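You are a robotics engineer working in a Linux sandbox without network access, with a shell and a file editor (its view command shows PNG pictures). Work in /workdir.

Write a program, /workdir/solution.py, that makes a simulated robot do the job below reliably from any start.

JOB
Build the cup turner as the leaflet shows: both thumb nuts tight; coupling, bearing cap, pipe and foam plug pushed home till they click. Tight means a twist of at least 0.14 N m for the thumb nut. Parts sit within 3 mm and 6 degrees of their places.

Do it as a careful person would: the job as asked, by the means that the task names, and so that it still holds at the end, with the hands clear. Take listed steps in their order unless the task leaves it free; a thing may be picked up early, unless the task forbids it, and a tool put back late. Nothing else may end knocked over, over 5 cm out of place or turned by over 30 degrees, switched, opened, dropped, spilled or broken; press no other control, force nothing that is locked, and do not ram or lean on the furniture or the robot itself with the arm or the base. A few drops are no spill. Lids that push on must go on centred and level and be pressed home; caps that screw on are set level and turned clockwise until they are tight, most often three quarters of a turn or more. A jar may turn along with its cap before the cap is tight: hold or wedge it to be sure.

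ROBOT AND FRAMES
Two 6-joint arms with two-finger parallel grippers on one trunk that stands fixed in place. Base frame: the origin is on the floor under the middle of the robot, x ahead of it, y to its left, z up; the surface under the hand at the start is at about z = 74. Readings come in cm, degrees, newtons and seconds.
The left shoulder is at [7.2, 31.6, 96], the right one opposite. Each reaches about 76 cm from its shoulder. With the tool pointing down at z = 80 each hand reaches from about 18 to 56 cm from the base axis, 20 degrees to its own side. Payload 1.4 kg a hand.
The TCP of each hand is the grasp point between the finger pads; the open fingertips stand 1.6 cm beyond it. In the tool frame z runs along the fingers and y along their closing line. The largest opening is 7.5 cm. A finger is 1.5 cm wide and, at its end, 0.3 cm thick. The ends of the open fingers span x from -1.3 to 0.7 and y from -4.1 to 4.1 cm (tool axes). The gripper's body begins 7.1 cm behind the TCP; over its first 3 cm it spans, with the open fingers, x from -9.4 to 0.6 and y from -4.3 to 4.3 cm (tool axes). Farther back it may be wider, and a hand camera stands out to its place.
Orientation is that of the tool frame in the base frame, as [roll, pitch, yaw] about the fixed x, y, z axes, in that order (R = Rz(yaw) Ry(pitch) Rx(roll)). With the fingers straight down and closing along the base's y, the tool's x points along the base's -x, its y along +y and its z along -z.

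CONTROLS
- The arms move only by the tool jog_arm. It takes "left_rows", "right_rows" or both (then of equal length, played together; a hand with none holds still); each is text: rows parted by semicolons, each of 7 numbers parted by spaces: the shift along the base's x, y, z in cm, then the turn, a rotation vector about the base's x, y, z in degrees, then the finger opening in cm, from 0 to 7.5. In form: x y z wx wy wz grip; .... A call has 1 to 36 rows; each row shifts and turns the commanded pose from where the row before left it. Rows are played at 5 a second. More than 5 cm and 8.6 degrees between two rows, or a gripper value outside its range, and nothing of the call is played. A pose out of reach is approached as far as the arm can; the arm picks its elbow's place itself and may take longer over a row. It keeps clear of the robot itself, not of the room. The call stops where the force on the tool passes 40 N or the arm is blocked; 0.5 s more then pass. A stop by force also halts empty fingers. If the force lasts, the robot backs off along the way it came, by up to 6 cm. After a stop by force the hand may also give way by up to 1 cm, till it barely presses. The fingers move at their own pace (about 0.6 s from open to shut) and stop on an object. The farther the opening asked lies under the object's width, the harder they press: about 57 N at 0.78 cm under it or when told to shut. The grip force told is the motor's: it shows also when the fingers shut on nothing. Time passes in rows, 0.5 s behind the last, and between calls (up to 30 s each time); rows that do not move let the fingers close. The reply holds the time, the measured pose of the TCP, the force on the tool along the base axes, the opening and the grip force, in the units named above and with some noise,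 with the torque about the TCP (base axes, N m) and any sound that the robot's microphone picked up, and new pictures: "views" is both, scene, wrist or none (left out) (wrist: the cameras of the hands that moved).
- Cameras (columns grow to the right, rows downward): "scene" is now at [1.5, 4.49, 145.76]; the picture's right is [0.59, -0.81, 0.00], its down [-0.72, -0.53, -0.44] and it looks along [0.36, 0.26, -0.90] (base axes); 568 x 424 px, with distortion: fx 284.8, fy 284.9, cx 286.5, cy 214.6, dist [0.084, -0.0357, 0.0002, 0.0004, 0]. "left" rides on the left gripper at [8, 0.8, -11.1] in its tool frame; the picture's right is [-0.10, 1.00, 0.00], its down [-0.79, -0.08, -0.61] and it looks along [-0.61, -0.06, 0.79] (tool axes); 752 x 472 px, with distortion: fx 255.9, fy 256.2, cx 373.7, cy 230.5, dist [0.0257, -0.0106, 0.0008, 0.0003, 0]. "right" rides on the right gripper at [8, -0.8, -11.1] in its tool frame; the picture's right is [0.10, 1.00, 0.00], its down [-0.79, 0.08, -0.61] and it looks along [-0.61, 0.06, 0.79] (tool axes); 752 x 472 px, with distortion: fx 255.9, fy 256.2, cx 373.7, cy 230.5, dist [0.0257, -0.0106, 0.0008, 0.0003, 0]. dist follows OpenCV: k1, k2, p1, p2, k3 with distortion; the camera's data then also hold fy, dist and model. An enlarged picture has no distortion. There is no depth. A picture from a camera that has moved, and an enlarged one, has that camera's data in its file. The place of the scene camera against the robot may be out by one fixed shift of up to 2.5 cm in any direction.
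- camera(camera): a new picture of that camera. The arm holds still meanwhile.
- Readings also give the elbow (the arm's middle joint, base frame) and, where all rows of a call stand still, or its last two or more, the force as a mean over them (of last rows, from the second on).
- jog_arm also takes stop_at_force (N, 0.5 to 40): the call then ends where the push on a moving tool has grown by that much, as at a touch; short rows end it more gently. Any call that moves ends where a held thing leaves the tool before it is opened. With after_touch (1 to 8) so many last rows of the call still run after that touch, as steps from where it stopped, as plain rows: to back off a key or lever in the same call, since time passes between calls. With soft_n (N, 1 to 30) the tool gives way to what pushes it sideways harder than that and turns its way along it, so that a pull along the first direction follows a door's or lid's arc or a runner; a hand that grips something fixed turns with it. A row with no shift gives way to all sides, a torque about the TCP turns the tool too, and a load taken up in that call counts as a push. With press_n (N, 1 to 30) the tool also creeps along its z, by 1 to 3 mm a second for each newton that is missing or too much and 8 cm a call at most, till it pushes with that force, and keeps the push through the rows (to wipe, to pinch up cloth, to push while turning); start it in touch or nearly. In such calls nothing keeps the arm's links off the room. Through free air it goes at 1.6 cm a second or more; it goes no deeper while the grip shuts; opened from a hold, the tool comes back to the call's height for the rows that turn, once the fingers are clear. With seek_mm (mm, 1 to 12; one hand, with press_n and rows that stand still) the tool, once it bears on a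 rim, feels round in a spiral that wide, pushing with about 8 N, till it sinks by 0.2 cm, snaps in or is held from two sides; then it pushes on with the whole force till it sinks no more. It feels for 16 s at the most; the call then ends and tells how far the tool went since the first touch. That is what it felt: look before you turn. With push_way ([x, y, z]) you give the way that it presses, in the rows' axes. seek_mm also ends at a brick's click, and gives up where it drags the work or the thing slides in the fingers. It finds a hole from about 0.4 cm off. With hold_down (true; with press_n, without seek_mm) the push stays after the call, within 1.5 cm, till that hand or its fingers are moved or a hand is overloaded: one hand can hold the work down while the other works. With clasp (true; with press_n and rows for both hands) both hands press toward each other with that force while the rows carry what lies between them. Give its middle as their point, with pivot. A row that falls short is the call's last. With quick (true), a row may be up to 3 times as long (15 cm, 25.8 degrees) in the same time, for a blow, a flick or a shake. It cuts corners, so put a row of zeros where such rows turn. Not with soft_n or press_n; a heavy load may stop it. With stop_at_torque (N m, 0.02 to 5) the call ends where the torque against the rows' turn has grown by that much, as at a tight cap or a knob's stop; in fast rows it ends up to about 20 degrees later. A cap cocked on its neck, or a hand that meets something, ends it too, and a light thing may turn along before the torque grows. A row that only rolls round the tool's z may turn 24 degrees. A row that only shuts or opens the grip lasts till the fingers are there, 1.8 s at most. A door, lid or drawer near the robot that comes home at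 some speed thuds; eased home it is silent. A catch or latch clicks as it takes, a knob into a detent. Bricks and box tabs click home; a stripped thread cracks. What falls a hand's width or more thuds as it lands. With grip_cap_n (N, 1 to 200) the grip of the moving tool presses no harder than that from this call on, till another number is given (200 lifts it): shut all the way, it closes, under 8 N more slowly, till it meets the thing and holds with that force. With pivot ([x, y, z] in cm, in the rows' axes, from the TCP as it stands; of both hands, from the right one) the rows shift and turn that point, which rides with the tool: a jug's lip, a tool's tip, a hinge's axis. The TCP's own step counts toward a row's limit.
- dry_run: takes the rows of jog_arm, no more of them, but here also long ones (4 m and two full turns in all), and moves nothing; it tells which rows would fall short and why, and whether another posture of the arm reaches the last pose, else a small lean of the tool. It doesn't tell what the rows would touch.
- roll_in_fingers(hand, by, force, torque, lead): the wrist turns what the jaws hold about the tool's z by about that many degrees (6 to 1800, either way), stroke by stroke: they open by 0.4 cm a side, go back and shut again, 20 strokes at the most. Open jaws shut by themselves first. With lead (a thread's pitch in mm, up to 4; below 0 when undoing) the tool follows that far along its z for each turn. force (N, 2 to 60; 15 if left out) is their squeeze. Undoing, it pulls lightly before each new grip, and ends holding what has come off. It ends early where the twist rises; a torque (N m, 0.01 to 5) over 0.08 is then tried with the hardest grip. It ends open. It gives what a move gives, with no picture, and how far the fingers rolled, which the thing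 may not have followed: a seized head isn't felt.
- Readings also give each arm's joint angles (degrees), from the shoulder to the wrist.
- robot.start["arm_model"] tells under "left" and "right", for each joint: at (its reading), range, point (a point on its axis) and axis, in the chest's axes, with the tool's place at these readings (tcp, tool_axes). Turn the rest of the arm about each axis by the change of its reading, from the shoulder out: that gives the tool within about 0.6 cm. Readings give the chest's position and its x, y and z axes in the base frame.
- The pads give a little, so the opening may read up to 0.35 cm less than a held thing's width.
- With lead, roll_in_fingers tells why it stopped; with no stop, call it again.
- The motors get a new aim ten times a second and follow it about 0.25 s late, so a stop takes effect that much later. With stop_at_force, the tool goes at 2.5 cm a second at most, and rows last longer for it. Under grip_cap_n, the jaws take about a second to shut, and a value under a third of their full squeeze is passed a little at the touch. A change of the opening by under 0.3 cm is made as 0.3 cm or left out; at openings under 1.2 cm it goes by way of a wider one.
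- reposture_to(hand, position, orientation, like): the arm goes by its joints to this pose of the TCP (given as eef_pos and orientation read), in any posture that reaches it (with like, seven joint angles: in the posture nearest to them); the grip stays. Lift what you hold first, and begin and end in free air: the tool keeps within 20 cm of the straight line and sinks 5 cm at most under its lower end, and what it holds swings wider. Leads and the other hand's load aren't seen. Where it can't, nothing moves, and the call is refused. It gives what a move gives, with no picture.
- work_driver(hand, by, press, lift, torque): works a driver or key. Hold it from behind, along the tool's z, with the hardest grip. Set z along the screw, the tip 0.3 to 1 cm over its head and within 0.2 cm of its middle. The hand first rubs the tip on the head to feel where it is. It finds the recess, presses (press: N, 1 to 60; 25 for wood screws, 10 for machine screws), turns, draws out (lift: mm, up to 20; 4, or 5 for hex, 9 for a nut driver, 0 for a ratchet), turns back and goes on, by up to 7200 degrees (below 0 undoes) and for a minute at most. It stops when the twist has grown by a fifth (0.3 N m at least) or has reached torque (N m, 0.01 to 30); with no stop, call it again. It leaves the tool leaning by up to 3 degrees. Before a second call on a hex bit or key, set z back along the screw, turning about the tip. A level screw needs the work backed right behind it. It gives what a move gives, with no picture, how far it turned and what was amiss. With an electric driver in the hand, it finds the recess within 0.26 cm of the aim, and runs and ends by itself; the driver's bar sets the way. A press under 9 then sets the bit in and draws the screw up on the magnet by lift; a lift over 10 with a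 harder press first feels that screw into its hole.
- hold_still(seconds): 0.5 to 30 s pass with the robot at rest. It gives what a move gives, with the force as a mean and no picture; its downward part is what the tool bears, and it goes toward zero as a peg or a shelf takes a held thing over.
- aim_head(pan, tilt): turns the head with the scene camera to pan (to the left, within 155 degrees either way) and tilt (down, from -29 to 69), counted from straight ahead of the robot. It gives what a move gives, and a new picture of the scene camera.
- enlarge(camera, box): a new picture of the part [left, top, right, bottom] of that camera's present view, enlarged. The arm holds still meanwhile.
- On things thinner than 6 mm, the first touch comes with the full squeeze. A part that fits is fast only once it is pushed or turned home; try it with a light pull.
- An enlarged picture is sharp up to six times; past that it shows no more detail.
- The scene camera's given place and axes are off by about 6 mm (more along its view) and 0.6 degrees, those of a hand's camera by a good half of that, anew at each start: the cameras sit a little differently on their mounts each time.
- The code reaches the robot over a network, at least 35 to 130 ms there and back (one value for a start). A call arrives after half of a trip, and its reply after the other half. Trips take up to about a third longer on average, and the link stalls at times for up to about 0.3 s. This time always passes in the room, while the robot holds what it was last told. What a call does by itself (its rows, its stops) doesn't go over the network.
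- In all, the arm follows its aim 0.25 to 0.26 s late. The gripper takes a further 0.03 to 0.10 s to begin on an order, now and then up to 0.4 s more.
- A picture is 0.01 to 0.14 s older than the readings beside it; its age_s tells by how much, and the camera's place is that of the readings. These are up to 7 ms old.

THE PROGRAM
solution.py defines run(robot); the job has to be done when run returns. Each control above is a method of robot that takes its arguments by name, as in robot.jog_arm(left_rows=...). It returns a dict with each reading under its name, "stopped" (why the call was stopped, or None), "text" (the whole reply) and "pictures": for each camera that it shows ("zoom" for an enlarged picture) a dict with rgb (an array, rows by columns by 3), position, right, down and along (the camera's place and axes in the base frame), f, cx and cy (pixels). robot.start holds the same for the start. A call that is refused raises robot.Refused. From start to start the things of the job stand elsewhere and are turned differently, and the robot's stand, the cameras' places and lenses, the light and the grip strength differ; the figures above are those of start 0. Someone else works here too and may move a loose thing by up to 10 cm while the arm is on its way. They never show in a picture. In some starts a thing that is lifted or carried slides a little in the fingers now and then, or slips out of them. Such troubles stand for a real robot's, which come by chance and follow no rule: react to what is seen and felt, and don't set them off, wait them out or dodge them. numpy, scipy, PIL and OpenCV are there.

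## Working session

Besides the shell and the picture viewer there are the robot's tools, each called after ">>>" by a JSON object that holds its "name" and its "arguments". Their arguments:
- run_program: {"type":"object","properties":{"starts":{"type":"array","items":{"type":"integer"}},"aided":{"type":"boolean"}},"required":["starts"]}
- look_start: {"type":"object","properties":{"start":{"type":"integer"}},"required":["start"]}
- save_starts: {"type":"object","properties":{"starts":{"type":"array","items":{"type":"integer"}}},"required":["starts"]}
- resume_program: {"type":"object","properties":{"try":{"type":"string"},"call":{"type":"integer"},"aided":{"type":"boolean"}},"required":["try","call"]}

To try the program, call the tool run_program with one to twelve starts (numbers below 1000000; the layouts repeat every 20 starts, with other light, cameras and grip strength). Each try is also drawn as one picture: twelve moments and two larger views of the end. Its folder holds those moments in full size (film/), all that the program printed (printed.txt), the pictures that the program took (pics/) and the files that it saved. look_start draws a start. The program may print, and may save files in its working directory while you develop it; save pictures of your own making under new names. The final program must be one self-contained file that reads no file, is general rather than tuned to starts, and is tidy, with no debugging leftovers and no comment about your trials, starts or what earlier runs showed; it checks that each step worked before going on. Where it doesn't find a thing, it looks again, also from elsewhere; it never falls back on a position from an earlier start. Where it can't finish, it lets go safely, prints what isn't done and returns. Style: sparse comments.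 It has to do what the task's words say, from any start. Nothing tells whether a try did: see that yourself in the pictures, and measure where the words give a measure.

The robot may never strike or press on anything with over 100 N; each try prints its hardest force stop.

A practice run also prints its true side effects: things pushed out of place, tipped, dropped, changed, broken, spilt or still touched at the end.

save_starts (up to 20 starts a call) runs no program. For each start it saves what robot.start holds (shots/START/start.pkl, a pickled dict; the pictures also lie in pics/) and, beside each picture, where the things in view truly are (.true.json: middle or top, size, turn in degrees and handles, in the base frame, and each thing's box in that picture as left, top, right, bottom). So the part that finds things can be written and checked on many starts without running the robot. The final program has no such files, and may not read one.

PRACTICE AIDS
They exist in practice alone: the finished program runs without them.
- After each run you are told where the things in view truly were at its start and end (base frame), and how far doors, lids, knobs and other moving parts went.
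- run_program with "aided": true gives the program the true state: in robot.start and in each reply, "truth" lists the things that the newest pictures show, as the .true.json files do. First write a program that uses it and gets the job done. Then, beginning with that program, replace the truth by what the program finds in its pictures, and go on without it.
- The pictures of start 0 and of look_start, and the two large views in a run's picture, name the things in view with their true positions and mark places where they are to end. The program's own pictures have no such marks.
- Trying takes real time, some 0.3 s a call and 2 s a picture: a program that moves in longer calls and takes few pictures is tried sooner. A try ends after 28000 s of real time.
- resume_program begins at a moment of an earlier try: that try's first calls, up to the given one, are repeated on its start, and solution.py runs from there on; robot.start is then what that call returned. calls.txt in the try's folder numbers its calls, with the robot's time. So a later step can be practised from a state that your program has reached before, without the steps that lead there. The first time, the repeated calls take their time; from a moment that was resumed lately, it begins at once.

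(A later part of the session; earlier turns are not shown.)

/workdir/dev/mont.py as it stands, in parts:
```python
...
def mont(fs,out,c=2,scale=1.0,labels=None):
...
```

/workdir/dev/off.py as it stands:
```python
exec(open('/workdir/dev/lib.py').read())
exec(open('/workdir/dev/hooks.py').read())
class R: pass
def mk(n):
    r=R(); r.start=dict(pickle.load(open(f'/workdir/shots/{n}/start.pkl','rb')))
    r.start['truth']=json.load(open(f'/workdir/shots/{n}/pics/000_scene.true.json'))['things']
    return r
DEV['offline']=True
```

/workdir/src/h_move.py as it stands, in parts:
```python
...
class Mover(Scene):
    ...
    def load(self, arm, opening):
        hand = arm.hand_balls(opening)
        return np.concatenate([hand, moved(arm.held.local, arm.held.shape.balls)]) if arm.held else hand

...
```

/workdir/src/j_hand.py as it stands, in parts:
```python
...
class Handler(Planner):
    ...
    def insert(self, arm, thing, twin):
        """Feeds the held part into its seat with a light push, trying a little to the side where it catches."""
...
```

```bash
cd /workdir; cat src/c_parts.py | sed -n 60,192p; sed -n 1,40p src/j_hand.py; ls pics shots | head -30
```

```text
def upright(thickness, top, radius, mouth, stud, stud_top):
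    half = [(2.3, -1.5), (2.5, -1.3), (2.5, 0), (5, 0), (5, top - 0.4), (4.6, top), (radius + mouth, top),
            (radius, top - mouth)]
    arc = [(radius * np.cos(a), 7.5 - radius * np.sin(a)) for a in np.linspace(0, np.pi, 13)]
    xs, pin = (-thickness / 2, thickness / 2), [(0, top - 0.3), (0.3, top - 0.3), (0.3, stud_top - 0.08),
                                                (0.22, stud_top), (0, stud_top)]
    mesh = Mesh(prism(half + arc + [(-y, z) for y, z in half[::-1]], *xs, LEVEL),
                *[lathe(pin, pose((0, y, 0)), 16) for y in (-stud, stud)])
    blocks = [block(xs, (-2.5, 2.5), (-1.5, 0)), block(xs, (-5, 5), (0, 7.5 - radius))]
    for s in (-1, 1):
        blocks += [block(xs, (s * radius, s * 5), (0, top)), rod(0.3, top, stud_top, pose((0, s * stud, 0)))]
    prong = (radius + 5) / 2
    holds = grips((0, prong - 0.3, 6.5), X, thickness) + grips((0, prong, 7.5), X, thickness, cost=0.5)
    holds += grips((0, 0, 4.6), X, thickness, cost=-0.5) + grips((0, prong, 8.2), Y, 5 - radius, (0.7,), 3)
    return Shape(mesh, blocks, [SAME, rest(X, thickness / 2), rest(Y, 5)], holds, HALF_TURN, 'wood')


def beam(width, length, height, holes, top_radius, low_radius, colour):
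    size = [(-v / 2, v / 2) for v in (width, length, height)]
    rings = [(np.array([0, y, s * height / 2]), s * Z, r)
             for y in (-holes, holes) for s, r in ((1, top_radius), (-1, low_radius))]
    holds = grips((0, 0, 0), X, width, (1.1, 1.4)) + grips((0, 0, 0), Z, height, (1.1, 1.4), 1)
    for axis, size_across in ((X, width), (Z, height)):
        holds += grips((0, 0.27 * length, 0), axis, size_across, (1.1, 1.4), 2.5)
    rests = [rest(Z, height / 2), rest(X, width / 2)] + [rest(-Z, height / 2)] * (top_radius != low_radius)
    return Shape(Mesh(box(*size), rings=rings), [block(*size)], rests, holds, HALF_TURN, colour)


def make_base():
    hollows = [((-12.45, -10.55), (-2.55, 2.55), 1.7), ((-1.15, 0.15), (-2.55, 2.55), 1.7),
               ((2.89, 14.09), (-2.92, 2.92), 0.4)]
    blocks = [block((-15, 15), (s * 2.9, s * 6), (0, 2.1)) for s in (-1, 1)]
    for x0, x1, top in ((-15, -12.45, 2.1), (-12.45, -10.55, 0.4), (-10.55, 2.89, 2.1), (2.89, 15, 1.7)):
        blocks.append(block((x0, x1), (-3, 3), (0, top)))
    return Shape(Mesh(plate((-15, 15), (-6, 6), (0.3, 2.1), hollows)), blocks, [SAME], colour='wood', top=2.1)


def make_motor():
    body = [(0, -1.2), (2.7, -1.2), (2.7, -1.03), (2.46, -1.03), (2.46, 1.16), (0, 1.16)]
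    shaft = [(0, 1), (0.35, 1), (0.35, 2.7), (0.25, 2.8), (0, 2.8)]
    ears = [((0.99, 1.16), ys, (-0.58, 0.58)) for ys in ((2.42, 3.3), (-3.3, -2.42))]
    mesh = Mesh(lathe(body, LEVEL), lathe(shaft, LEVEL, 20), *[box(*ear) for ear in ears])
    blocks = [rod(2.46, -1.2, 1.16, LEVEL), rod(2.7, -1.2, -1.03, LEVEL), rod(0.35, 1, 2.8, LEVEL)]
    holds = grips((-0.02, 0, 1.5), X, 2.36, (0.6, 0.9)) + grips((-0.2, 0, 0), Z, 5.4, (0.8,), 3)
    rests = [pose((0, 0, 3.2)), rest(X, 1.2)] + [pose((0, 0, 2.55), rot(6 * Y) @ rot(roll * X)) for roll in (0, -45, 45)]
    return Shape(mesh, blocks + [block(*ear) for ear in ears], rests, holds, about(0, [0, 180]))


def make_nut():
    profile = [(0, -0.65), (0.75, -0.65), (0.75, -0.2), (1.12, -0.2), (1.12, 0.59), (1.06, 0.65), (0, 0.65)]
    mesh = Mesh(lathe(profile), rings=[(0.65 * Z, Z, 0.34), (-0.65 * Z, -Z, 0.43)])
    holds = grips((0, 0, 0.22), Y, 2.2, (0.85, 1.1, 1.28)) + grips((0, 0, 0), Z, 1.3, (1.0,), 2)[:2]
    return Shape(mesh, [rod(1.1, -0.2, 0.65), rod(0.75, -0.65, 0)], [rest(Z, 0.65), rest(-Z, 0.65), rest(X, 1.1)],
                 holds, about(2, np.arange(0, 360, 15)), 'gold')


def make_coupling():
    profile = [(0, -0.6), (0.37, -0.6), (0.37, -1.65), (0.52, -1.8), (1.25, -1.8), (1.35, -1.7), (1.35, 1.8),
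               (1.25, 1.8), (1.1, 1.65), (1.1, 0), (0, 0)]
    return Shape(Mesh(lathe(profile, LEVEL)), [rod(1.35, -1.8, 1.8, LEVEL)],
                 [rest(Z, 1.35), rest(X, 1.8), rest(-X, 1.8)], grips((0.3, 0, 0), Y, 2.7, (0.8, 1.05)), ANY_ROLL)


def make_bush():
    half = [(1.14, -0.76), (1.29, -0.91), (1.8, -0.91), (1.8, -0.66), (1.45, -0.66)]
    profile = half + [(r, -z) for r, z in half[::-1]] + half[:1]
    holds = grips((0, 0, 0.9), X, 1.82) + grips((0, 0, 0), Y, 3.6, (0.9,), 3)
    return Shape(Mesh(lathe(profile, LEVEL)), [rod(1.8, -0.91, 0.91, LEVEL)], [rest(Z, 1.8), rest(X, 0.91)], holds,
                 [a @ b for a in ANY_ROLL for b in HALF_TURN])


def make_pipe():
    profile = [(0.8, -10), (0.97, -10), (1.07, -9.9), (1.07, 9.9), (0.97, 10), (0.8, 10), (0.8, -10)]
    band = [(1.02, 2.7), (1.075, 2.7), (1.075, 5.7), (1.02, 5.7)]
    holds = grips((1, 0, 0), Y, 2.14, (0.7, 1.0)) + grips((4, 0, 0), Y, 2.14, (0.7, 1.0), 1.5)
    return Shape(Mesh(lathe(profile, LEVEL, 28), lathe(band, LEVEL, 28)), [rod(1.07, -10, 10, LEVEL)],
                 [rest(Z, 1.07)], holds, ANY_ROLL, 'blue', Mesh(lathe(band, LEVEL, 12)).corners)


def make_foam():
    profile = [(0, 1.2), (1.09, 1.2), (1.09, -2.6), (1.29, -2.8), (2.7, -2.8), (2.9, -2.6), (2.9, 1.6), (2.4, 2.8),
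               (0, 2.8)]
    holds = [Grip(pose((0, 0, 2.9), rot(90 * Z) @ rot(180 * Y)) @ flip, 5.6, 0) for flip in HALF_TURN]
    return Shape(Mesh(lathe(profile, LEVEL)), [rod(2.9, -2.8, 2.8, LEVEL)], [rest(Z, 2.9), rest(X, 2.8), rest(-X, 2.8)],
                 holds, ANY_ROLL, 'green')


def make_tray():
    size = (-5.5, 5.5), (-2.8, 2.8), (-0.9, 0.9)
    holds = grips((0, 0, 0.2), Y, 5.6, (0.9, 1.2)) + grips((3, 0, 0.2), Y, 5.6, (0.9, 1.2), 1.5)
    holds += grips((0, 1.8, 0), Z, 1.8, cost=4) + grips((5.35, 0, 0.45), X, 0.3, (0.95,), 4)
    holds += grips((0, 2.65, 0.45), Y, 0.3, (0.95,), 2.5) + grips((2.5, 2.65, 0.45), Y, 0.3, (0.95,), 3.5)
    holds += grips((-2.5, 2.65, 0.45), Y, 0.3, (0.95,), 3.5)
    blocks = [block(*size[:2], (-0.9, -0.55))]
    for s in (-1, 1):
        blocks += [block((s * 5.2, s * 5.5), *size[1:]), block(size[0], (s * 2.5, s * 2.8), size[2])]
    return Shape(Mesh(plate(*size, [((-5.2, 5.2), (-2.5, 2.5), 1.45)])), blocks,
                 [rest(Z, 0.9), rest(-Z, 0.9), rest(Y, 2.8)], holds, HALF_TURN, 'pink')


def make_board():
    size = (-12, 12), (-14, 14), (0, 1.8)
    return Shape(Mesh(box(*size)), [block(*size)], [SAME], twins=HALF_TURN, colour='dark', top=1.8)


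def make_leaflet():
    lean = turn(-29 * X)
    sheet = Mesh([apply(lean, face) for face in box((-21, 21), (0, 0.05), (1.1, 30.8))])
    shape = Shape(sheet, carried([block((-22, 22), (-0.5, 12), (0, 31.5))], lean), [SAME], colour='print')
    shape.lies = list(about(2, np.arange(-130, -49, 5)))
    return shape


# Where the holders of the two parts boards keep a part, and the room that their rails take up
KITS = [{'pipe upright': (-1, 6, 1.8), 'motor upright': (-8, 6, 1.8), 'motor': (6.33, 6, 5)},
        {'pipe': (0, 9.5, 2.87), 'foam plug': (-6.7, 1.5, 4.7), 'coupling': (1.5, 1.5, 3.15), 'bush': (8.5, 1.5, 3.6)}]
HOLDERS = {name: kit for kit in KITS for name in kit}
RAILS = {'motor': [block((5.5, 7.2), (4.1, 7.9), (1.8, 3))], 'foam plug': [block((-9, -4.4), (-0.6, 3.6), (1.8, 2.25))],
         'pipe': [block((x - 1, x + 1), (7.3, 11.7), (1.8, 2.25)) for x in (-7, 7)],
         'coupling': [block((0.3, 2.7), (-1.2, 4.2), (1.8, 2.25))], 'bush': [block((7.3, 9.7), (-1.5, 4.5), (1.8, 2.25))]}


def make_shapes():
    board, nut = make_board(), make_nut()
    return {
        'base': make_base(), 'leaflet': make_leaflet(), 'first board': board, 'second board': board,
        'pipe upright': upright(1.2, 9.0, 1.5, 0.1, 3.0, 10.0),
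        'motor upright': upright(1.8, 9.85, 2.53, 0.2, 3.7, 12.05),
        'motor': make_motor(), 'pipe': make_pipe(), 'foam plug': make_foam(), 'coupling': make_coupling(),
        'bush': make_bush(), 'drip tray': make_tray(), 'bearing cap': beam(1.2, 8, 1.4, 3.0, 0.31, 0.41, 'red'),
        'clamp bar': beam(1.8, 10, 1.2, 3.7, 0.36, 0.36, 'brown'), 'first nut': nut, 'second nut': nut,
    }


# ---------------------------------------------------------------- taking and placing

# gates: how far short of its seat a part's tip meets something. proud: how far short it stays under a light push.
# within: how near to that it has to come. force: the most that a push fit is given.
Seat = namedtuple('Seat', 'host at way gates tip scatter proud within force', defaults=[0, 0.2, 0])
SEATS = {
    'motor upright': Seat('base', (-11.5, 0, 2.1), -Z, [1.5], (0, 0, -1.5), (0.1, 0.1, 0)),
    'pipe upright': Seat('base', (-0.5, 0, 2.1), -Z, [1.5], (0, 0, -1.5), (0.1, 0.1, 0)),
    'drip tray': Seat('base', (8.49, 0, 2.6), -Z, [0.4], (0, 0, -0.9), (0.12, 0.12, 0), 0, 0.13),
    'motor': Seat('motor upright', (0.02, 0, 7.5), -Z, [3.4], (0, 0, 0), (0.12, 0.05, 0)),
    'clamp bar': Seat('motor upright', (0, 0, 10.5), -Z, [2.15], (0, 0, -0.6), (0.1, 0.1, 0)),
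    'first nut': Seat('motor upright', (0, 3.7, 11.75), -Z, [0.96], (0, 0, -0.65), (0.1, 0.1, 0), 0.62, 0.11),
    'second nut': Seat('motor upright', (0, -3.7, 11.75), -Z, [0.96], (0, 0, -0.65), (0.1, 0.1, 0), 0.62, 0.11),
    'coupling': Seat('motor', (3.35, 0, 0), -X, [1.25], (-1.8, 0, 0), (0, 0.15, 0.15), 0.93, 0.2, 10),
    'bush': Seat('pipe upright', (0, 0, 7.5), -Z, [2.35], (0, 0, 0), (0.1, 0.02, 0)),
    'bearing cap': Seat('pipe upright', (0, 0, 9.7), -Z, [1.0], (0, 0, -0.7), (0.1, 0.1, 0), 0.15, 0.3, 24),
    'pipe': Seat('coupling', (10, 0, 0), -X, [8.55, 1.8], (-10, 0, 0), (0, 0.2, 0.2), 0.9, 0.45, 20),
    'foam plug': Seat('pipe', (8.8, 0, 0), -X, [3.4], (-2.2, 0, 0), (0, 0.2, 0.2), 0.5, 1.0, 16),
}
LEAN = 4.2  # degrees by which the motor upright gives way in its slot
MARGINS = 1.1, 0.5  # between an open finger and the part
Way = namedtuple('Way', 'cost arm pick meeting place opening', defaults=[None] * 5)


class Planner(Finder):
    def __init__(self, robot):
        super().__init__(robot)
        self.whim = 0
        for shape in {thing.shape for thing in self.things.values()}:
            own, kept = Solids(shape.blocks), []
            for grip in shape.grips:
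                hand = self.left.hand_balls(grip.width + 0.8)
                hand[hand[:, 2] < -3, 3] += 0.1
                if own.clearance(moved(grip.T, hand)) > 0.15:
                    kept.append(grip)
            shape.grips = kept

    def seat(self, thing):
pics:

shots:
0
1
10
11
12
13
14
15
16
17
18
19
2
3
4
5
6
7
8
9
```

```bash
cd /workdir; cat dev/sec.sh; dev/sec.sh 046_start29 535 640 170 | head -120; cat runs/046_start29/printed.txt | tail -5
```

```text
#!/bin/bash
# usage: sec.sh run from to [width] ; log lines between two call numbers, without picture lines unless P=1
awk -v A=$2 -v B=$3 -v W=${4:-170} -v P=${P:-0} '/^\[[0-9]+ /{ n=substr($1,2)+0; if (n>=A && n<=B && $0 !~ /CHECKPOINT (inspect|holes)|refit|solution.py|\] stroke|\] back|\] tighten/ && (P || $0 !~ / pic[0-9]+ /)) print substr($0,1,W) }' /workdir/runs/$1/log.txt | sed 's/; the commanded pose is now the measured one//; s/  */ /g'
[535 1327s] bush sits [-0. 0.04 -0.01 0.33 0.06 0.46]
[535 1327s] CHECKPOINT bearing cap
[538 1333s] inspect bearing cap [ 0.7 0.25 -0.67] ((52.44 1.10 table 90 0) (51.72 1.11 table 89 0) (40.46 0.98 table 9 9) (35.44 0.91 table 175 4))
[541 1341s] inspect bearing cap [ 0.37 0.64 -0.67] ((107.54 1.19 table 90 1) (104.73 1.18 table 89 1) (80.36 1.05 table 8 8) (77.81 1.04 table 172 7))
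[544 1346s] holes 0.79 0 0
[545 1346s] holes 0.79 45 0.28
[550 1356s] holes 0.88 0 0
[551 1356s] holes 0.88 20 0.73
[551 1356s] ways bearing cap target (7 0) ()
[551 1356s] ways bearing cap outlet (7 0) ((26.95 left True))
[561 1382s] gripped bearing cap 1.40 1.33 [ 0.01 -0.06 -0.12 -0. 0.1 0.16]
[562 1384s] lifted [ 2.7 0.5 -1.3] [-0.01 -0.03 0.73 -0.27 -0.11 0. ]
[563 1386s] ways bearing cap target (1 0) ()
[563 1386s] ways bearing cap outlet (1 0) ((21.86 left True))
[565 1398s] hold [ 0. 0. 0. -0.01 0.53 0.12] 0.00
[574 1419s] gripped bearing cap 1.20 1.05 [ 0.01 0.11 -0.15 -0.23 0.19 0.01]
[577 1428s] ways bearing cap target (0 1) ()
[577 1428s] ways bearing cap outlet (0 1) ((12.12 right False))
[579 1436s] hold [-0.2 0.03 0.05 -0.69 -0.29 0.18] 0.00
[585 1446s] ways bearing cap target (3 3) ((9.51 left False))
[598 1483s] gripped bearing cap 1.20 1.05 [-0.03 0.08 0.03 0.29 0.15 0.12]
[599 1484s] lifted [ 3.2 -2.7 -0.9] [-0.23 0.22 0.33 0.34 0.61 0.1 ]
[600 1486s] ways bearing cap target (1 0) ((3.52 left False))
[602 1494s] hold [ 0. 0.01 0.09 0.26 2.62 -0.58] 0.00
[612 1520s] try 0 [0. 0. 0.] 1.27
[613 1524s] fed 0.92 [-2.5 1.3 8.8] [0.09 0.11 0.92]
[614 1526s] try 1 [-0.04 0.04 -0. ] 1.10
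[615 1529s] fed 1.02 [-3.1 -0.1 8.9] [0.14 0.54 1.02]
[616 1531s] try 2 [ 0.01 -0.08 0. ] 1.29
[617 1535s] fed 0.00 [ 0.4 -0.5 1.2] [-0.02 -0.09 0. ]
[621 1539s] bearing cap sits [-0.04 -0.08 -0.1 0.26 -0.33 -0.77]
[621 1539s] touch left 3.40 [ 0.31 -0.25 -0.92] [-0.93 0.1 -0.34]
[627 1558s] press 0 -0.21 [ 0.09 -0.09 -0. ] [ 1.1 -0.3 0.9] None
[628 1559s] press 2 -0.19 [ 0.07 -0.09 -0. ] [1.2 0.5 2.1] None
[629 1561s] press 4 -0.13 [ 0.04 -0.13 -0. ] [1.3 0.9 2.5] None
[630 1562s] press 6 -0.09 [ 0.03 -0.08 -0. ] [ 0.1 -0.2 5.4] None
[631 1564s] press 8 -0.07 [ 0.03 -0.04 -0. ] [0.6 0.3 8.2] None
[632 1566s] press 10 -0.03 [ 0.03 0.03 -0. ] [ 0.3 -0.1 9.7] None
[633 1567s] press 12 0.00 [0.01 0.08 0. ] [-0.1 0.7 11.8] None
[634 1569s] press 14 0.02 [0.02 0.03 0. ] [ 0.7 -0.3 14.5] None
[635 1570s] press 16 0.04 [-0.03 0.07 0. ] [ 0.9 0.4 15.3] None
[636 1572s] press 18 0.06 [-0.05 -0.02 0. ] [-0.6 0.7 17.5] None
[637 1574s] press 20 0.07 [-0.1 0.06 0. ] [ 0. -0.7 19.2] None
[638 1576s] press 22 0.11 [-0.14 0.09 0. ] [-0.3 0.1 20.4] None
    if len(DEV.get('troubles', [])) > globals().get('MAXT', 3) or DEV['t'] > globals().get('MAXS', 2500): raise RuntimeError('dev stop')
                                                                                                          ^^^^^^^^^^^^^^^^^^^^^^^^^^^^^^
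RuntimeError: dev stop

done 621s real, cpu 83
```

```bash
cd /workdir; ls dev | head -100; ls /tmp/*.png /tmp/*.jpg 2>/dev/null | head -50; grep -n "^\[54[0-9] \|^\[55[01] " runs/046_start29/log.txt | cut -c1-200; ls runs/046_start29/pics | head -60
```

```text
blk.py
blk2.py
blk3.py
build.py
col.py
d0.py
d1.py
d2.py
d3.py
dims0.py
draw.py
dry.py
e1.py
e2.py
e3.py
e4.py
ed.py
fr.py
fr2.py
fr3.py
hooks.py
lg.sh
lib.py
mont.py
off.py
old_geom.py
old_mesh.py
old_vision.py
p1.py
plot.py
rect.py
replay.py
sec.sh
sp.py
sv.py
t1.py
t2.py
t3.py
t4.py
t5.py
t6.py
t7.py
t8.py
t9.py
ts.py
vb.py
x_common.py
/tmp/a.jpg
/tmp/a.png
/tmp/b.jpg
/tmp/d1.png
/tmp/m.png
/tmp/m1.png
/tmp/m2.png
/tmp/m3.png
/tmp/m4.png
/tmp/m5.png
/tmp/m6.png
/tmp/top0.png
/tmp/top1.png
/tmp/top10.png
/tmp/top11.png
/tmp/top12.png
/tmp/top13.png
/tmp/top14.png
/tmp/top15.png
/tmp/top16.png
/tmp/top17.png
/tmp/top18.png
/tmp/top19.png
/tmp/top2.png
/tmp/top3.png
/tmp/top4.png
/tmp/top5.png
/tmp/top6.png
/tmp/top7.png
/tmp/top8.png
/tmp/top9.png
/tmp/v044.jpg
/tmp/v045.jpg
/tmp/v046.jpg
/tmp/v047.jpg
/tmp/v048.jpg
67:[540 1341s]   pic105 left x1.0 0.2s leaflet:0.95/136(0.13) B1:0.69/236(0.04) L:0.68/178
68:[541 1341s] CHECKPOINT inspect
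69:[541 1341s]     inspect bearing cap [ 0.37  0.64 -0.67] ((107.54 1.19 table 90 1) (104.73 1.18 table 89 1) (80.36 1.05 table 8 8) (77.81 1.04 table 172 7))
70:[543 1346s]   pic106 left x1.0 0.4s base:0.75/128(0.03) leaflet:0.90/60(0.06) B1:0.90/259(0.05) cap:0.74/42(0.13) L:0.67/178
71:[544 1346s]   pic107 left x6.0 0.2s B1:0.88/129(0.00) cap:0.81/122(0.02)
72:[544 1346s] CHECKPOINT holes
73:[544 1346s]     holes 0.79 0 0
74:[545 1346s]   pic108 left x6.0 0.1s B1:0.83/114(0.00) cap:0.74/220(0.04)
75:[545 1346s] CHECKPOINT holes
76:[545 1346s]     holes 0.79 45 0.28
77:[547 1351s]   pic109 left x1.0 0.7s base:0.84/48(0.13) leaflet:0.69/62(0.12) B1:0.59/219(0.10) B2:0.88/47(0.21) MU:0.79/42(0.11) motor:0.69/25(0.12) cap:0.80/22(0.11) bar:0.66/23(0.12) n2:0.69/29(0
78:[549 1356s]   pic110 left x1.0 0.4s leaflet:0.95/209(0.21) B1:0.74/288(0.05) cap:0.81/32(0.12) L:0.67/178
79:[550 1356s]   pic111 left x6.0 0.2s B1:0.89/176(0.01) cap:0.85/99(0.01) L:0.45/27
80:[550 1356s] CHECKPOINT holes
81:[550 1356s]     holes 0.88 0 0
82:[551 1356s]   pic112 left x6.0 0.1s B1:0.88/118(0.01) cap:0.86/168(0.03)
83:[551 1356s] CHECKPOINT holes
84:[551 1356s]     holes 0.88 20 0.73
85:[551 1356s] ways bearing cap target (7 0) ()
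86:[551 1356s] ways bearing cap outlet (7 0) ((26.95 left True))
512_zoom.json
512_zoom.png
514_left.json
514_left.png
516_zoom.json
516_zoom.png
523_left.json
523_left.png
525_zoom.json
525_zoom.png
532_right.json
532_right.png
549_left.json
549_left.png
553_left.json
553_left.png
555_zoom.json
555_zoom.png
569_left.json
569_left.png
571_zoom.json
571_zoom.png
579_left.json
579_left.png
581_left.json
581_left.png
582_zoom.json
582_zoom.png
590_left.json
590_left.png
592_left.json
592_left.png
593_zoom.json
593_zoom.png
596_left.json
596_left.png
597_zoom.json
597_zoom.png
599_left.json
599_left.png
600_zoom.json
600_zoom.png
601_zoom.json
601_zoom.png
603_left.json
603_left.png
605_left.json
605_left.png
606_zoom.json
606_zoom.png
607_zoom.json
607_zoom.png
609_left.json
609_left.png
611_zoom.json
611_zoom.png
621_left.json
621_left.png
623_right.json
623_right.png
```

```bash
cd /workdir; cat dev/rect.py; cat dev/hooks.py; cat dev/build.py; cat dev/mont.py
```

```text
exec(open('/workdir/dev/off.py').read())
import pickle,glob
def getpic(run,n):
    views,shots=pickle.load(open(f'/workdir/runs/{run}/views.pkl','rb'))
    v=[v for v in views if v['n']==n][0]
    fs=[f for f in sorted(glob.glob(f'/workdir/runs/{run}/pics/*.json'), key=lambda f:int(f.split('/')[-1].split('_')[0])) if 'true' not in f]
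    fn=fs[-shots:][v['shot']-1]; d=json.load(open(fn)); d['rgb']=np.array(Image.open(fn[:-5]+'.png').convert('RGB'))
    node=Node(local=v['T']); node.cast=np.zeros(3)
    return Picture(d,node),v
def rect(run,n,name,z,xs,ys,k=30):
    pic,v=getpic(run,n)
    g=np.stack(np.meshgrid(np.arange(*xs,1/k),np.arange(*ys,1/k)),-1)
    B=v['things'][name]
    if abs(wrap(heading(B[:3,0])+90))>90: B=B@HALF_TURN[1]
    P=apply(B,np.dstack([g,np.full(g.shape[:2],z)]))
    px=pic.pixels(apply(inv(v['T']),P)).astype(np.float32)
    im=cv2.remap(pic.rgb,px,None,cv2.INTER_CUBIC)
    for x in range(int(xs[0]),int(xs[1])+1):
        cv2.line(im,(int((x-xs[0])*k),0),(int((x-xs[0])*k),8),(255,0,0)); cv2.putText(im,str(x),(int((x-xs[0])*k),20),0,0.35,(255,255,0))
        for y in range(int(ys[0]),int(ys[1])+1): cv2.circle(im,(int((x-xs[0])*k),int((y-ys[0])*k)),1,(255,0,0))
    for y in range(int(ys[0]),int(ys[1])+1): cv2.putText(im,str(y),(0,int((y-ys[0])*k)),0,0.35,(255,255,0))
    return im
# ---- development hooks
import pickle, time, os, traceback
from PIL import Image
np.set_printoptions(precision=2, suppress=True, linewidth=170)
DEV = dict(n=0, calls=0, t=0.0, save=True, log=[], t0=time.time(), views=[], shots=0)

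def fmt(v):
    if isinstance(v, (float, np.floating)): return f'{v:.2f}'
    if isinstance(v, (tuple, list)): return '(' + ' '.join(map(fmt, v)) + ')'
    return str(v)
def say(*a):
    line = f"[{DEV['calls']} {DEV['t']:.0f}s] " + ' '.join(map(fmt, a))
    if a[0] == 'TROUBLE': DEV.setdefault('troubles', []).append(f"{DEV['calls']}:{a[1]}")
    if DEV.get('offline'): return print(line)
    with open('log.txt', 'a') as f: f.write(line + '\n')

def overlay(pic, tracks):
    im = pic.rgb.copy()
    for t in tracks:
        w = t.match(1.1)[1] if hasattr(t, 'offsets') else np.ones(len(t.pixels))
        for p, n, a in zip(t.pixels, t.normal, w):
            d = np.array([-n[1], n[0]])
            cv2.line(im, tuple(((p - d) * 16).astype(int).tolist()), tuple(((p + d) * 16).astype(int).tolist()),
                     (0, 255, 0) if a > 0.35 else (255, 0, 255), 1, cv2.LINE_AA, 4)
    return im

SHORT = {'motor upright': 'MU', 'pipe upright': 'PU', 'first board': 'B1', 'second board': 'B2', 'drip tray': 'tray', 'clamp bar': 'bar', 'first nut': 'n1', 'second nut': 'n2', 'bearing cap': 'cap', 'foam plug': 'foam', 'coupling': 'coup', 'left': 'L', 'right': 'R'}
def nm(n):
    k = getattr(n, 'name', getattr(n, 'side', 'table'))
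    return SHORT.get(k, k)

_register = Scene.register
def register(self, pic, *a, **k):
    t = time.time()
    before = {n: inv(pic.node.T) @ n.T for n in self.known()}
    scores = _register(self, pic, *a, **k)
    DEV['n'] += 1
    cam = [k for k, v in self.cameras.items() if v is pic.node][0]
    txt = ' '.join(f"{nm(n)}:{s[0]:.2f}/{s[1]}" + (f"({norm((inv(pic.node.T) @ n.T - before[n])[:3, 3]):.2f})" if n in before else '') for n, s in scores.items())
    say(f"  pic{DEV['n']} {cam} x{pic.f[0] / self.lenses[cam].f[0]:.1f} {time.time() - t:.1f}s", txt)
    DEV['views'].append(dict(n=DEV['n'], shot=getattr(pic, 'shot', None), cam=cam, T=pic.node.T, things={t.name: t.T for t in self.known()}, offsets={t.name: t.item.offset for t in self.known()}, q=[a.true(a.q) for a in self.arms], opening=[a.opening for a in self.arms], scores={nm(n): v for n, v in scores.items()}))
    if DEV['save']:
        others = self.items()
        tr = [t for t in (Track(pic, i, others) for i in others if i.node in scores and i.mesh is not getattr(i.node, 'body', 0)) if t.count]
        for t in tr: t.scan(3)
        Image.fromarray(overlay(pic, tr)).save(f"v{DEV['n']:03d}.jpg", quality=88)
    return scores
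Scene.register = register

_pinit = Picture.__init__
def pinit(self, *a):
    _pinit(self, *a); self.shot = DEV['shots']
Picture.__init__ = pinit

_call = Scene.call
def call(self, name, **k):
    if len(DEV.get('troubles', [])) > globals().get('MAXT', 3) or DEV['t'] > globals().get('MAXS', 2500): raise RuntimeError('dev stop')
    r = _call(self, name, **k)
    DEV['calls'] += 1
    DEV['shots'] += name in ('camera', 'enlarge', 'aim_head')
    DEV['t'] = r.get('t', DEV['t'])
    DEV['last'] = r if 't' in r else DEV.get('last')
    DEV['log'].append((name, k, {a: b for a, b in r.items() if a not in ('pictures', 'truth')}))
    extra = [l for l in r.get('text', '').split('\n') if l and not l.startswith(('left_', 'right_', 't:', 'chest', 'head pan', 'truth', 'left joints', 'right joints'))]
    if name not in ('camera', 'enlarge', 'aim_head') and ([l for l in extra if not l.startswith('stops so far')]): say('   ', name, ' | '.join(l for l in extra if not l.startswith('stops so far'))[:400])
    return r
Scene.call = call

def from_truth(s):
    tr = {}
    for t in s.robot.start['truth']: tr.setdefault(t['name'], []).append(t)
    def put(name, T, sg=(0.2, 0.2, 0.03, 0.2, 0.2, 1.5)): s.put(s.things[name], s.table, T, np.array(sg))
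    def at(n, z=None, k=0):
        t = tr[n][k]
        return pose((*t['centre'][:2], t['centre'][2] if z is None else z), rot(t['yaw'] * Z))
    put('base', at('turner base', 74))
    M, P = at('motor parts board', 74), at('pipe parts board', 74)
    put('first board', M); put('second board', P)
    for n, B, p in (('motor upright', M, (-8, 6, 1.8)), ('pipe upright', M, (-1, 6, 1.8)), ('motor', M, (6.33, 6, 5.0)),
                    ('coupling', P, (1.5, 1.5, 3.15)), ('bush', P, (8.5, 1.5, 3.6)), ('foam plug', P, (-6.7, 1.5, 4.7)), ('pipe', P, (0, 9.5, 2.87))):
        put(n, B @ pose(p), (0.25, 0.25, 0.04, 1, 1, 1.5))
    for n, m, k in (('drip tray', 'drip tray', 0), ('clamp bar', 'clamp bar', 0), ('first nut', 'thumb nut', 0), ('second nut', 'thumb nut', 1)):
        if m in tr and len(tr[m]) > k: put(n, at(m, k=k), (0.2, 0.2, 0.05, 0.5, 0.5, 1.5))

def tool(p, yaw=0, lean=0, side=0):
    return pose(p, rot(yaw * Z) @ rot(side * X) @ rot((180 - lean) * Y))

def key(s, n):
    if n is None: return None
    if isinstance(n, Thing): return n.name
    for k, v in (('left', s.left), ('right', s.right), ('table', s.table), ('head', s.head), ('trunk', s.head.parent.parent), ('lcam', s.left.camera), ('rcam', s.right.camera)):
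        if v is n: return k
def unkey(s, k):
    return s.things.get(k) or {None: None, 'left': s.left, 'right': s.right, 'table': s.table, 'head': s.head, 'trunk': s.head.parent.parent, 'lcam': s.left.camera, 'rcam': s.right.camera}[k]
def simple(o): return {k: v for k, v in vars(o).items() if isinstance(v, (bool, int, float, str, np.ndarray, np.floating)) or v is None}
def checkpoint(s, label):
    D = dict(start=DEV['start'], P=s.belief.P, mount=s.head.parent.local, calls=DEV['calls'], n=DEV['n'], scene=simple(s),
             nodes=[(key(s, n), key(s, n.parent) if isinstance(n, Thing) else None, simple(n)) for n in s.belief.nodes],
             held=[key(s, a.held) for a in s.arms], done=getattr(s, 'done', []), kits={k: (KITS.index(t.kit[0]), t.kit[1]) for k, t in s.things.items() if t.kit}, offsets={k: t.item.offset for k, t in s.things.items()})
    if not os.path.exists('start.pkl'): pickle.dump(dict(D['start']), open('start.pkl', 'wb'))
    del D['start']
    pickle.dump(D, open(f'ck_{DEV["calls"]}.pkl', 'wb')); say('CHECKPOINT', label)
def begin(robot, cls):
    if 'RESUME' not in globals():
        DEV['start'] = robot.start
        return cls(robot)
    return restore(robot, cls, *RESUME)
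def restore(robot, cls, run, call):
    D = pickle.load(open(f'/workdir/runs/{run}/ck_{call}.pkl', 'rb')); D['start'] = pickle.load(open(f'/workdir/runs/{run}/start.pkl', 'rb'))
    class R: start = D['start']; Refused = KeyError
    s = cls(R); s.robot = robot; DEV.update(start=D['start'], calls=D['calls'], n=D['n'])
    s.belief.P, s.head.parent.local, s.belief.nodes = D['P'], D['mount'], []
    vars(s).update(D['scene'])
    for k, p, v in D['nodes']:
        n = unkey(s, k); vars(n).update(v); s.belief.nodes.append(n)
        if p: n.parent = unkey(s, p)
    for k, o in D.get('offsets', {}).items(): s.things[k].item = Item(s.things[k].shape.mesh, s.things[k], o)
    s.done = list(D.get('done', []))
    for k, (i, flip) in D.get('kits', {}).items(): s.things[k].kit = KITS[i], flip
    for a, k in zip(s.arms, D['held']):
        a.held = unkey(s, k); q = a.q
        if robot is not None: a.read(robot.start); say('resumed', a.q - q)
    if robot is None: s.robot = R
    else: robot.start.update({k: v for k, v in D['start'].items() if k.endswith('eef_pos')})
    return s

def run(robot):
    try:
        main(robot)
    except Exception:
        say(traceback.format_exc()[-1200:]); print(traceback.format_exc()[-300:])
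    finally:
        pickle.dump(DEV['log'], open('log.pkl', 'wb')); pickle.dump((DEV['views'], DEV['shots']), open('views.pkl', 'wb'))
        print('done', f"{time.time() - DEV['t0']:.0f}s real, cpu {time.process_time():.0f}")

def truth(s, *names, cam='scene'):
    if cam: s.picture(cam)
    r = s.call('hold_still', seconds=0.5)
    return [(x['name'].split()[-1], x['centre'], x.get('yaw'), x.get('tilt')) for x in r.get('truth', []) if any(n in x['name'] for n in names)]

def spy(kind, s, thing, pic, aim):
    if DEV.get('offline'): return
    DEV['spied'] = DEV.get('spied', 0) + 1
    checkpoint(s, kind)
    pickle.dump(dict(ck=DEV['calls'], thing=thing.name, aim=aim, cam=[k for k, v in s.cameras.items() if v is pic.node][0], rgb=cv2.imencode('.png', pic.rgb)[1], f=pic.f, centre=pic.centre, dist=pic.dist), open(f"spy{DEV['spied']:02d}.pkl", 'wb'))

TN = {'base': 'turner base', 'motor': 'geared motor', 'first nut': 'thumb nut', 'second nut': 'thumb nut', 'coupling': 'shaft coupling', 'bush': 'bearing bush', 'pipe': 'banded pipe', 'foam plug': 'green foam plug', 'first board': 'board', 'second board': 'board'}
def report(s, tr, th):
    if not th.known: return f'{nm(th)}:MISSING'
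    if th.name == 'leaflet': return ''
    c = apply(th.T, th.shape.mesh.middle); ts = [t for t in tr if t['name'].endswith(TN.get(th.name, th.name))]
    if not ts: return f'{nm(th)}:notruth'
    t = min(ts, key=lambda t: norm(c[:2] - t['centre'][:2])); ref = s.things['base']; tb = [x for x in tr if x['name'] == 'turner base'][0]
    d = norm(c[:2] - t['centre'][:2] - (ref.T[:2, 3] - tb['centre'][:2]) * (th is not ref)); dz = c[2] - t['centre'][2]
    bad = d > 1.2 + (th is ref) or abs(dz) > 0.8; ex = ''
    if th.name in ('base', 'drip tray', 'clamp bar', 'first board', 'second board'): bad |= abs(wrap(heading(th.T[:3, 0]) - t['yaw'], 360 if th is ref else 180)) > 5
    if th.name in ('motor', 'coupling', 'foam plug', 'pipe'): bad |= abs(wrap(heading(th.T[:3, 0]) + 90)) > 30
    if 'nut' in th.name or th.name in ('bearing cap', 'drip tray', 'clamp bar'): bad |= abs(angle(th.T[:3, 2], Z) - t['tilt']) > 10; ex = f"t{angle(th.T[:3, 2], Z):.0f}/{t['tilt']}"
    if 'upright' in th.name: bad |= angle(th.T[:3, 2], Z) > 5
    return f'{nm(th)}:BAD d{d:.1f} z{dz:.1f} y{heading(th.T[:3, 0]):.0f} {ex}' if bad else ''
import sys,glob
src=''.join(open(f).read() for f in sorted(glob.glob('/workdir/src/*.py')))
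for f in sys.argv[1:]:
    if '=' in f: src+='\n'+f+'\n'
    else: src+='\n\n'+open('/workdir/dev/'+f+'.py').read()
compile(src,'solution.py','exec')
open('/workdir/solution.py','w').write(src)
print(len(src.splitlines()),'lines')
import sys
from PIL import Image, ImageDraw
def mont(fs,out,c=2,scale=1.0,labels=None):
    ims=[Image.open(f).convert('RGB') if isinstance(f,str) else Image.fromarray(f) for f in fs]
    if scale!=1: ims=[im.resize((int(im.width*scale),int(im.height*scale)),Image.LANCZOS) for im in ims]
    w=max(i.width for i in ims); h=max(i.height for i in ims)
    M=Image.new('RGB',(w*c,h*((len(ims)+c-1)//c)))
    d=ImageDraw.Draw(M)
    for i,im in enumerate(ims):
        M.paste(im,((i%c)*w,(i//c)*h))
        l=labels[i] if labels else (fs[i][-28:] if isinstance(fs[i],str) else str(i))
        d.text(((i%c)*w+3,(i//c)*h+3),l,fill=(255,255,0))
    M.save(out)
if __name__=='__main__':
    mont(sys.argv[4:],sys.argv[1],int(sys.argv[2]),float(sys.argv[3]))
```

```bash
cd /workdir; python - <<'E'
import pickle,cv2,numpy as np
ims=[]
for i in range(1,7):
    d=pickle.load(open(f'runs/046_start29/spy{i:02d}.pkl','rb')); print(i,d['ck'],d['thing'],d['aim'])
    im=cv2.imdecode(d['rgb'],1); print(im.shape)
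    ims.append(im)
import sys; sys.path.insert(0,'dev')
from mont import mont
mont(ims[2:],'/tmp/m.png',2,0.9)
E
```

```text
1 538 bearing cap [45.25       56.5        75.66089303]
(472, 752, 3)
2 541 bearing cap [45.25      57.        75.6610422]
(472, 752, 3)
3 544 bearing cap [ 0.74048789  0.26951555 -0.61566148]
(472, 752, 3)
4 545 bearing cap [ 0.74048789  0.26951555 -0.61566148]
(472, 752, 3)
5 550 bearing cap [ 0.70514763  0.59168911 -0.39073113]
(472, 752, 3)
6 551 bearing cap [ 0.70514763  0.59168911 -0.39073113]
(472, 752, 3)
```

View /tmp/m.png

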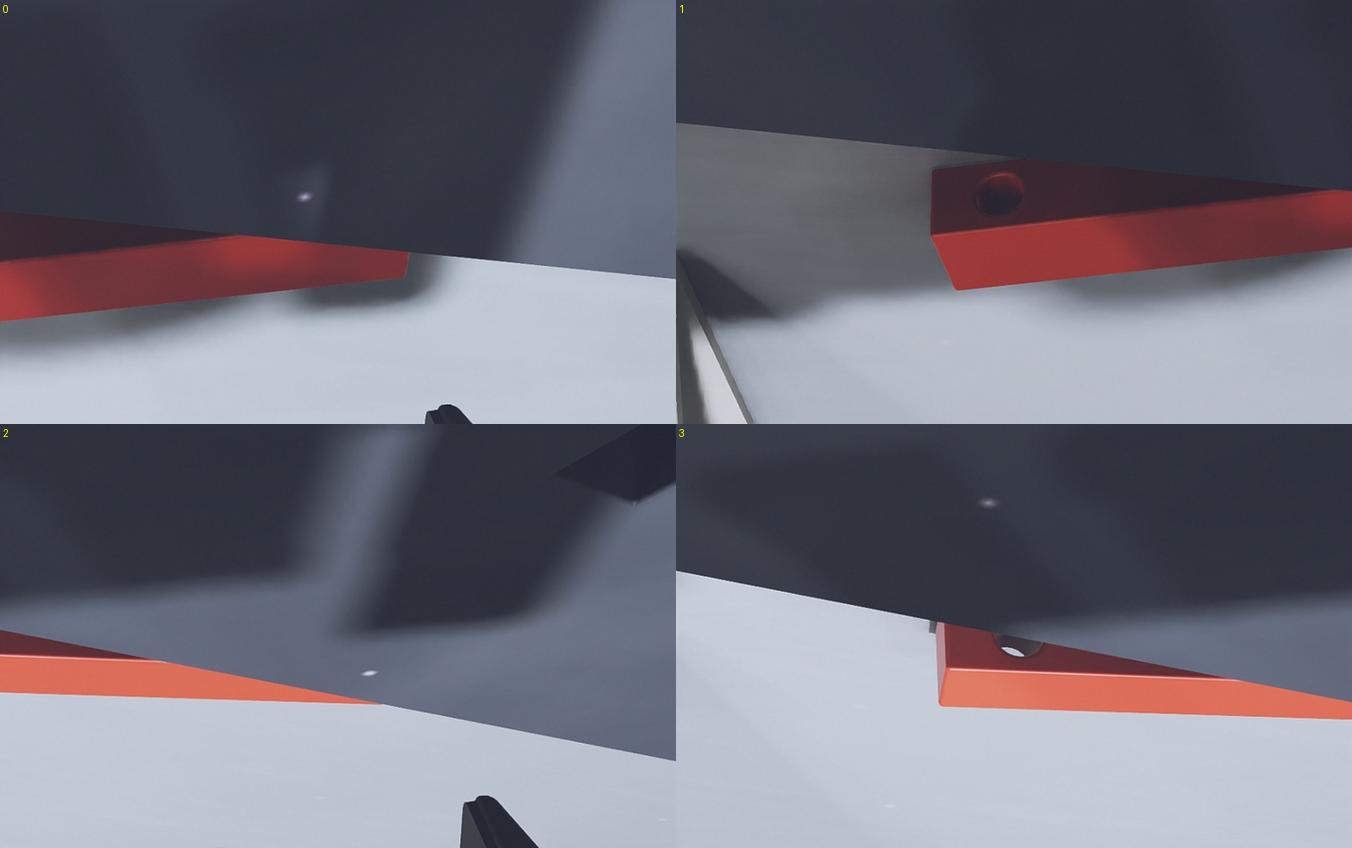

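```bash
cd /workdir; ls runs/046_start29/pics/*zoom.png | tr '\n' ' '; ls runs/046_start29/v1[2-6]*.jpg | wc -l; grep -n "pic1[2-6][0-9] " runs/046_start29/log.txt | cut -c1-130 | head -50
```

```text
runs/046_start29/pics/512_zoom.png runs/046_start29/pics/516_zoom.png runs/046_start29/pics/525_zoom.png runs/046_start29/pics/555_zoom.png runs/046_start29/pics/571_zoom.png runs/046_start29/pics/582_zoom.png runs/046_start29/pics/593_zoom.png runs/046_start29/pics/597_zoom.png runs/046_start29/pics/600_zoom.png runs/046_start29/pics/601_zoom.png runs/046_start29/pics/606_zoom.png runs/046_start29/pics/607_zoom.png runs/046_start29/pics/611_zoom.png runs/046_start29/pics/625_zoom.png runs/046_start29/pics/649_zoom.png runs/046_start29/pics/666_zoom.png runs/046_start29/pics/729_zoom.png runs/046_start29/pics/742_zoom.png runs/046_start29/pics/743_zoom.png 20
111:[590 1466s]   pic120 left x1.0 0.4s leaflet:0.91/99(0.13) B2:0.93/157(0.11) pipe:0.77/175(0.12) cap:0.83/40(0.18) L:0.76/144
113:[592 1468s]   pic121 left x3.4 0.9s L:0.79/256 B2:0.83/97(0.15) cap:0.61/147(0.41)
118:[602 1494s]   pic122 left x1.0 1.1s base:0.73/123(0.14) leaflet:0.89/80(0.24) B1:0.93/108(0.21) B2:0.91/319(0.25) PU:0.66/110(
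120:[602 1494s]   pic123 left x1.0 0.5s base:0.73/122(0.01) leaflet:0.89/80(0.00) B1:0.93/107(0.01) B2:0.91/319(0.00) PU:0.66/110(
123:[604 1497s]   pic124 left x1.0 0.7s base:0.72/143(0.10) leaflet:0.88/70(0.17) B1:0.92/122(0.15) B2:0.91/328(0.23) PU:0.62/108(
124:[607 1508s]   pic125 right x1.0 0.6s base:0.58/59(0.10) leaflet:0.72/292(0.08) B1:0.90/42(0.15) PU:0.66/81(0.09) MU:0.68/10(0.
125:[608 1508s]   pic126 right x3.1 0.6s base:0.63/45(0.05) leaflet:0.62/174(0.06) B1:0.89/125(0.05) PU:0.69/213(0.05) MU:0.70/32(
132:[621 1539s]   pic127 left x1.0 1.0s base:0.69/172(0.05) leaflet:0.88/71(0.05) B1:0.93/151(0.04) B2:0.84/320(0.05) PU:0.68/85(0
136:[625 1552s]   pic128 left x1.0 1.0s base:0.75/146(0.02) leaflet:0.83/95(0.05) B1:0.92/18(0.12) B2:0.91/170(0.09) PU:0.69/75(0.
152:[646 1586s]   pic129 left x1.0 1.0s base:0.75/138(0.04) leaflet:0.84/98(0.04) B1:0.93/19(0.04) B2:0.90/169(0.04) PU:0.68/71(0.
169:[668 1624s]   pic130 left x1.0 0.9s base:0.75/203(0.07) leaflet:0.89/75(0.08) B1:0.93/78(0.08) B2:0.91/173(0.08) PU:0.63/71(0.
171:[670 1626s]   pic131 left x2.5 0.6s base:0.72/159(0.14) leaflet:0.88/112(0.21) PU:0.66/133(0.14) MU:0.88/21(0.14) motor:0.49/7
176:[677 1636s]   pic132 left x1.0 0.8s base:0.70/179(0.04) leaflet:0.89/84(0.02) B1:0.90/60(0.14) B2:0.91/206(0.13) PU:0.62/83(0.
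178:[677 1636s]   pic133 left x1.0 0.5s base:0.70/178(0.01) leaflet:0.90/84(0.01) B1:0.91/61(0.02) B2:0.91/207(0.01) PU:0.64/79(0.
181:[679 1639s]   pic134 left x1.0 0.6s base:0.76/200(0.03) leaflet:0.92/80(0.02) B1:0.93/59(0.05) B2:0.92/233(0.04) PU:0.65/68(0.
182:[682 1649s]   pic135 right x1.0 0.5s base:0.75/109(0.10) leaflet:0.64/94(0.10) B1:0.93/52(0.18) PU:0.67/89(0.10) MU:0.69/35(0.
183:[683 1649s]   pic136 right x3.4 0.5s base:0.65/148(0.02) leaflet:0.84/111(0.04) B1:0.87/63(0.02) PU:0.72/240(0.02) MU:0.79/121
184:[684 1649s]   pic137 scene x6.0 2.7s base:0.56/152(0.02) leaflet:0.81/20(0.01) B1:0.82/34(0.01) PU:0.64/99(0.02) MU:0.69/96(0.
189:[695 1677s]   pic138 left x1.0 0.6s base:0.69/197(0.10) leaflet:0.88/80(0.13) B1:0.92/84(0.12) B2:0.85/170(0.09) PU:0.64/72(0.
193:[699 1689s]   pic139 left x1.0 1.2s base:0.75/139(0.02) leaflet:0.87/95(0.06) B1:0.93/18(0.16) B2:0.91/169(0.12) PU:0.71/72(0.
```

```bash
cd /workdir; python dev/mont.py /tmp/m.png 2 0.9 runs/046_start29/v121.jpg runs/046_start29/v126.jpg runs/046_start29/v131.jpg runs/046_start29/v136.jpg
```

```text
(no output)
```

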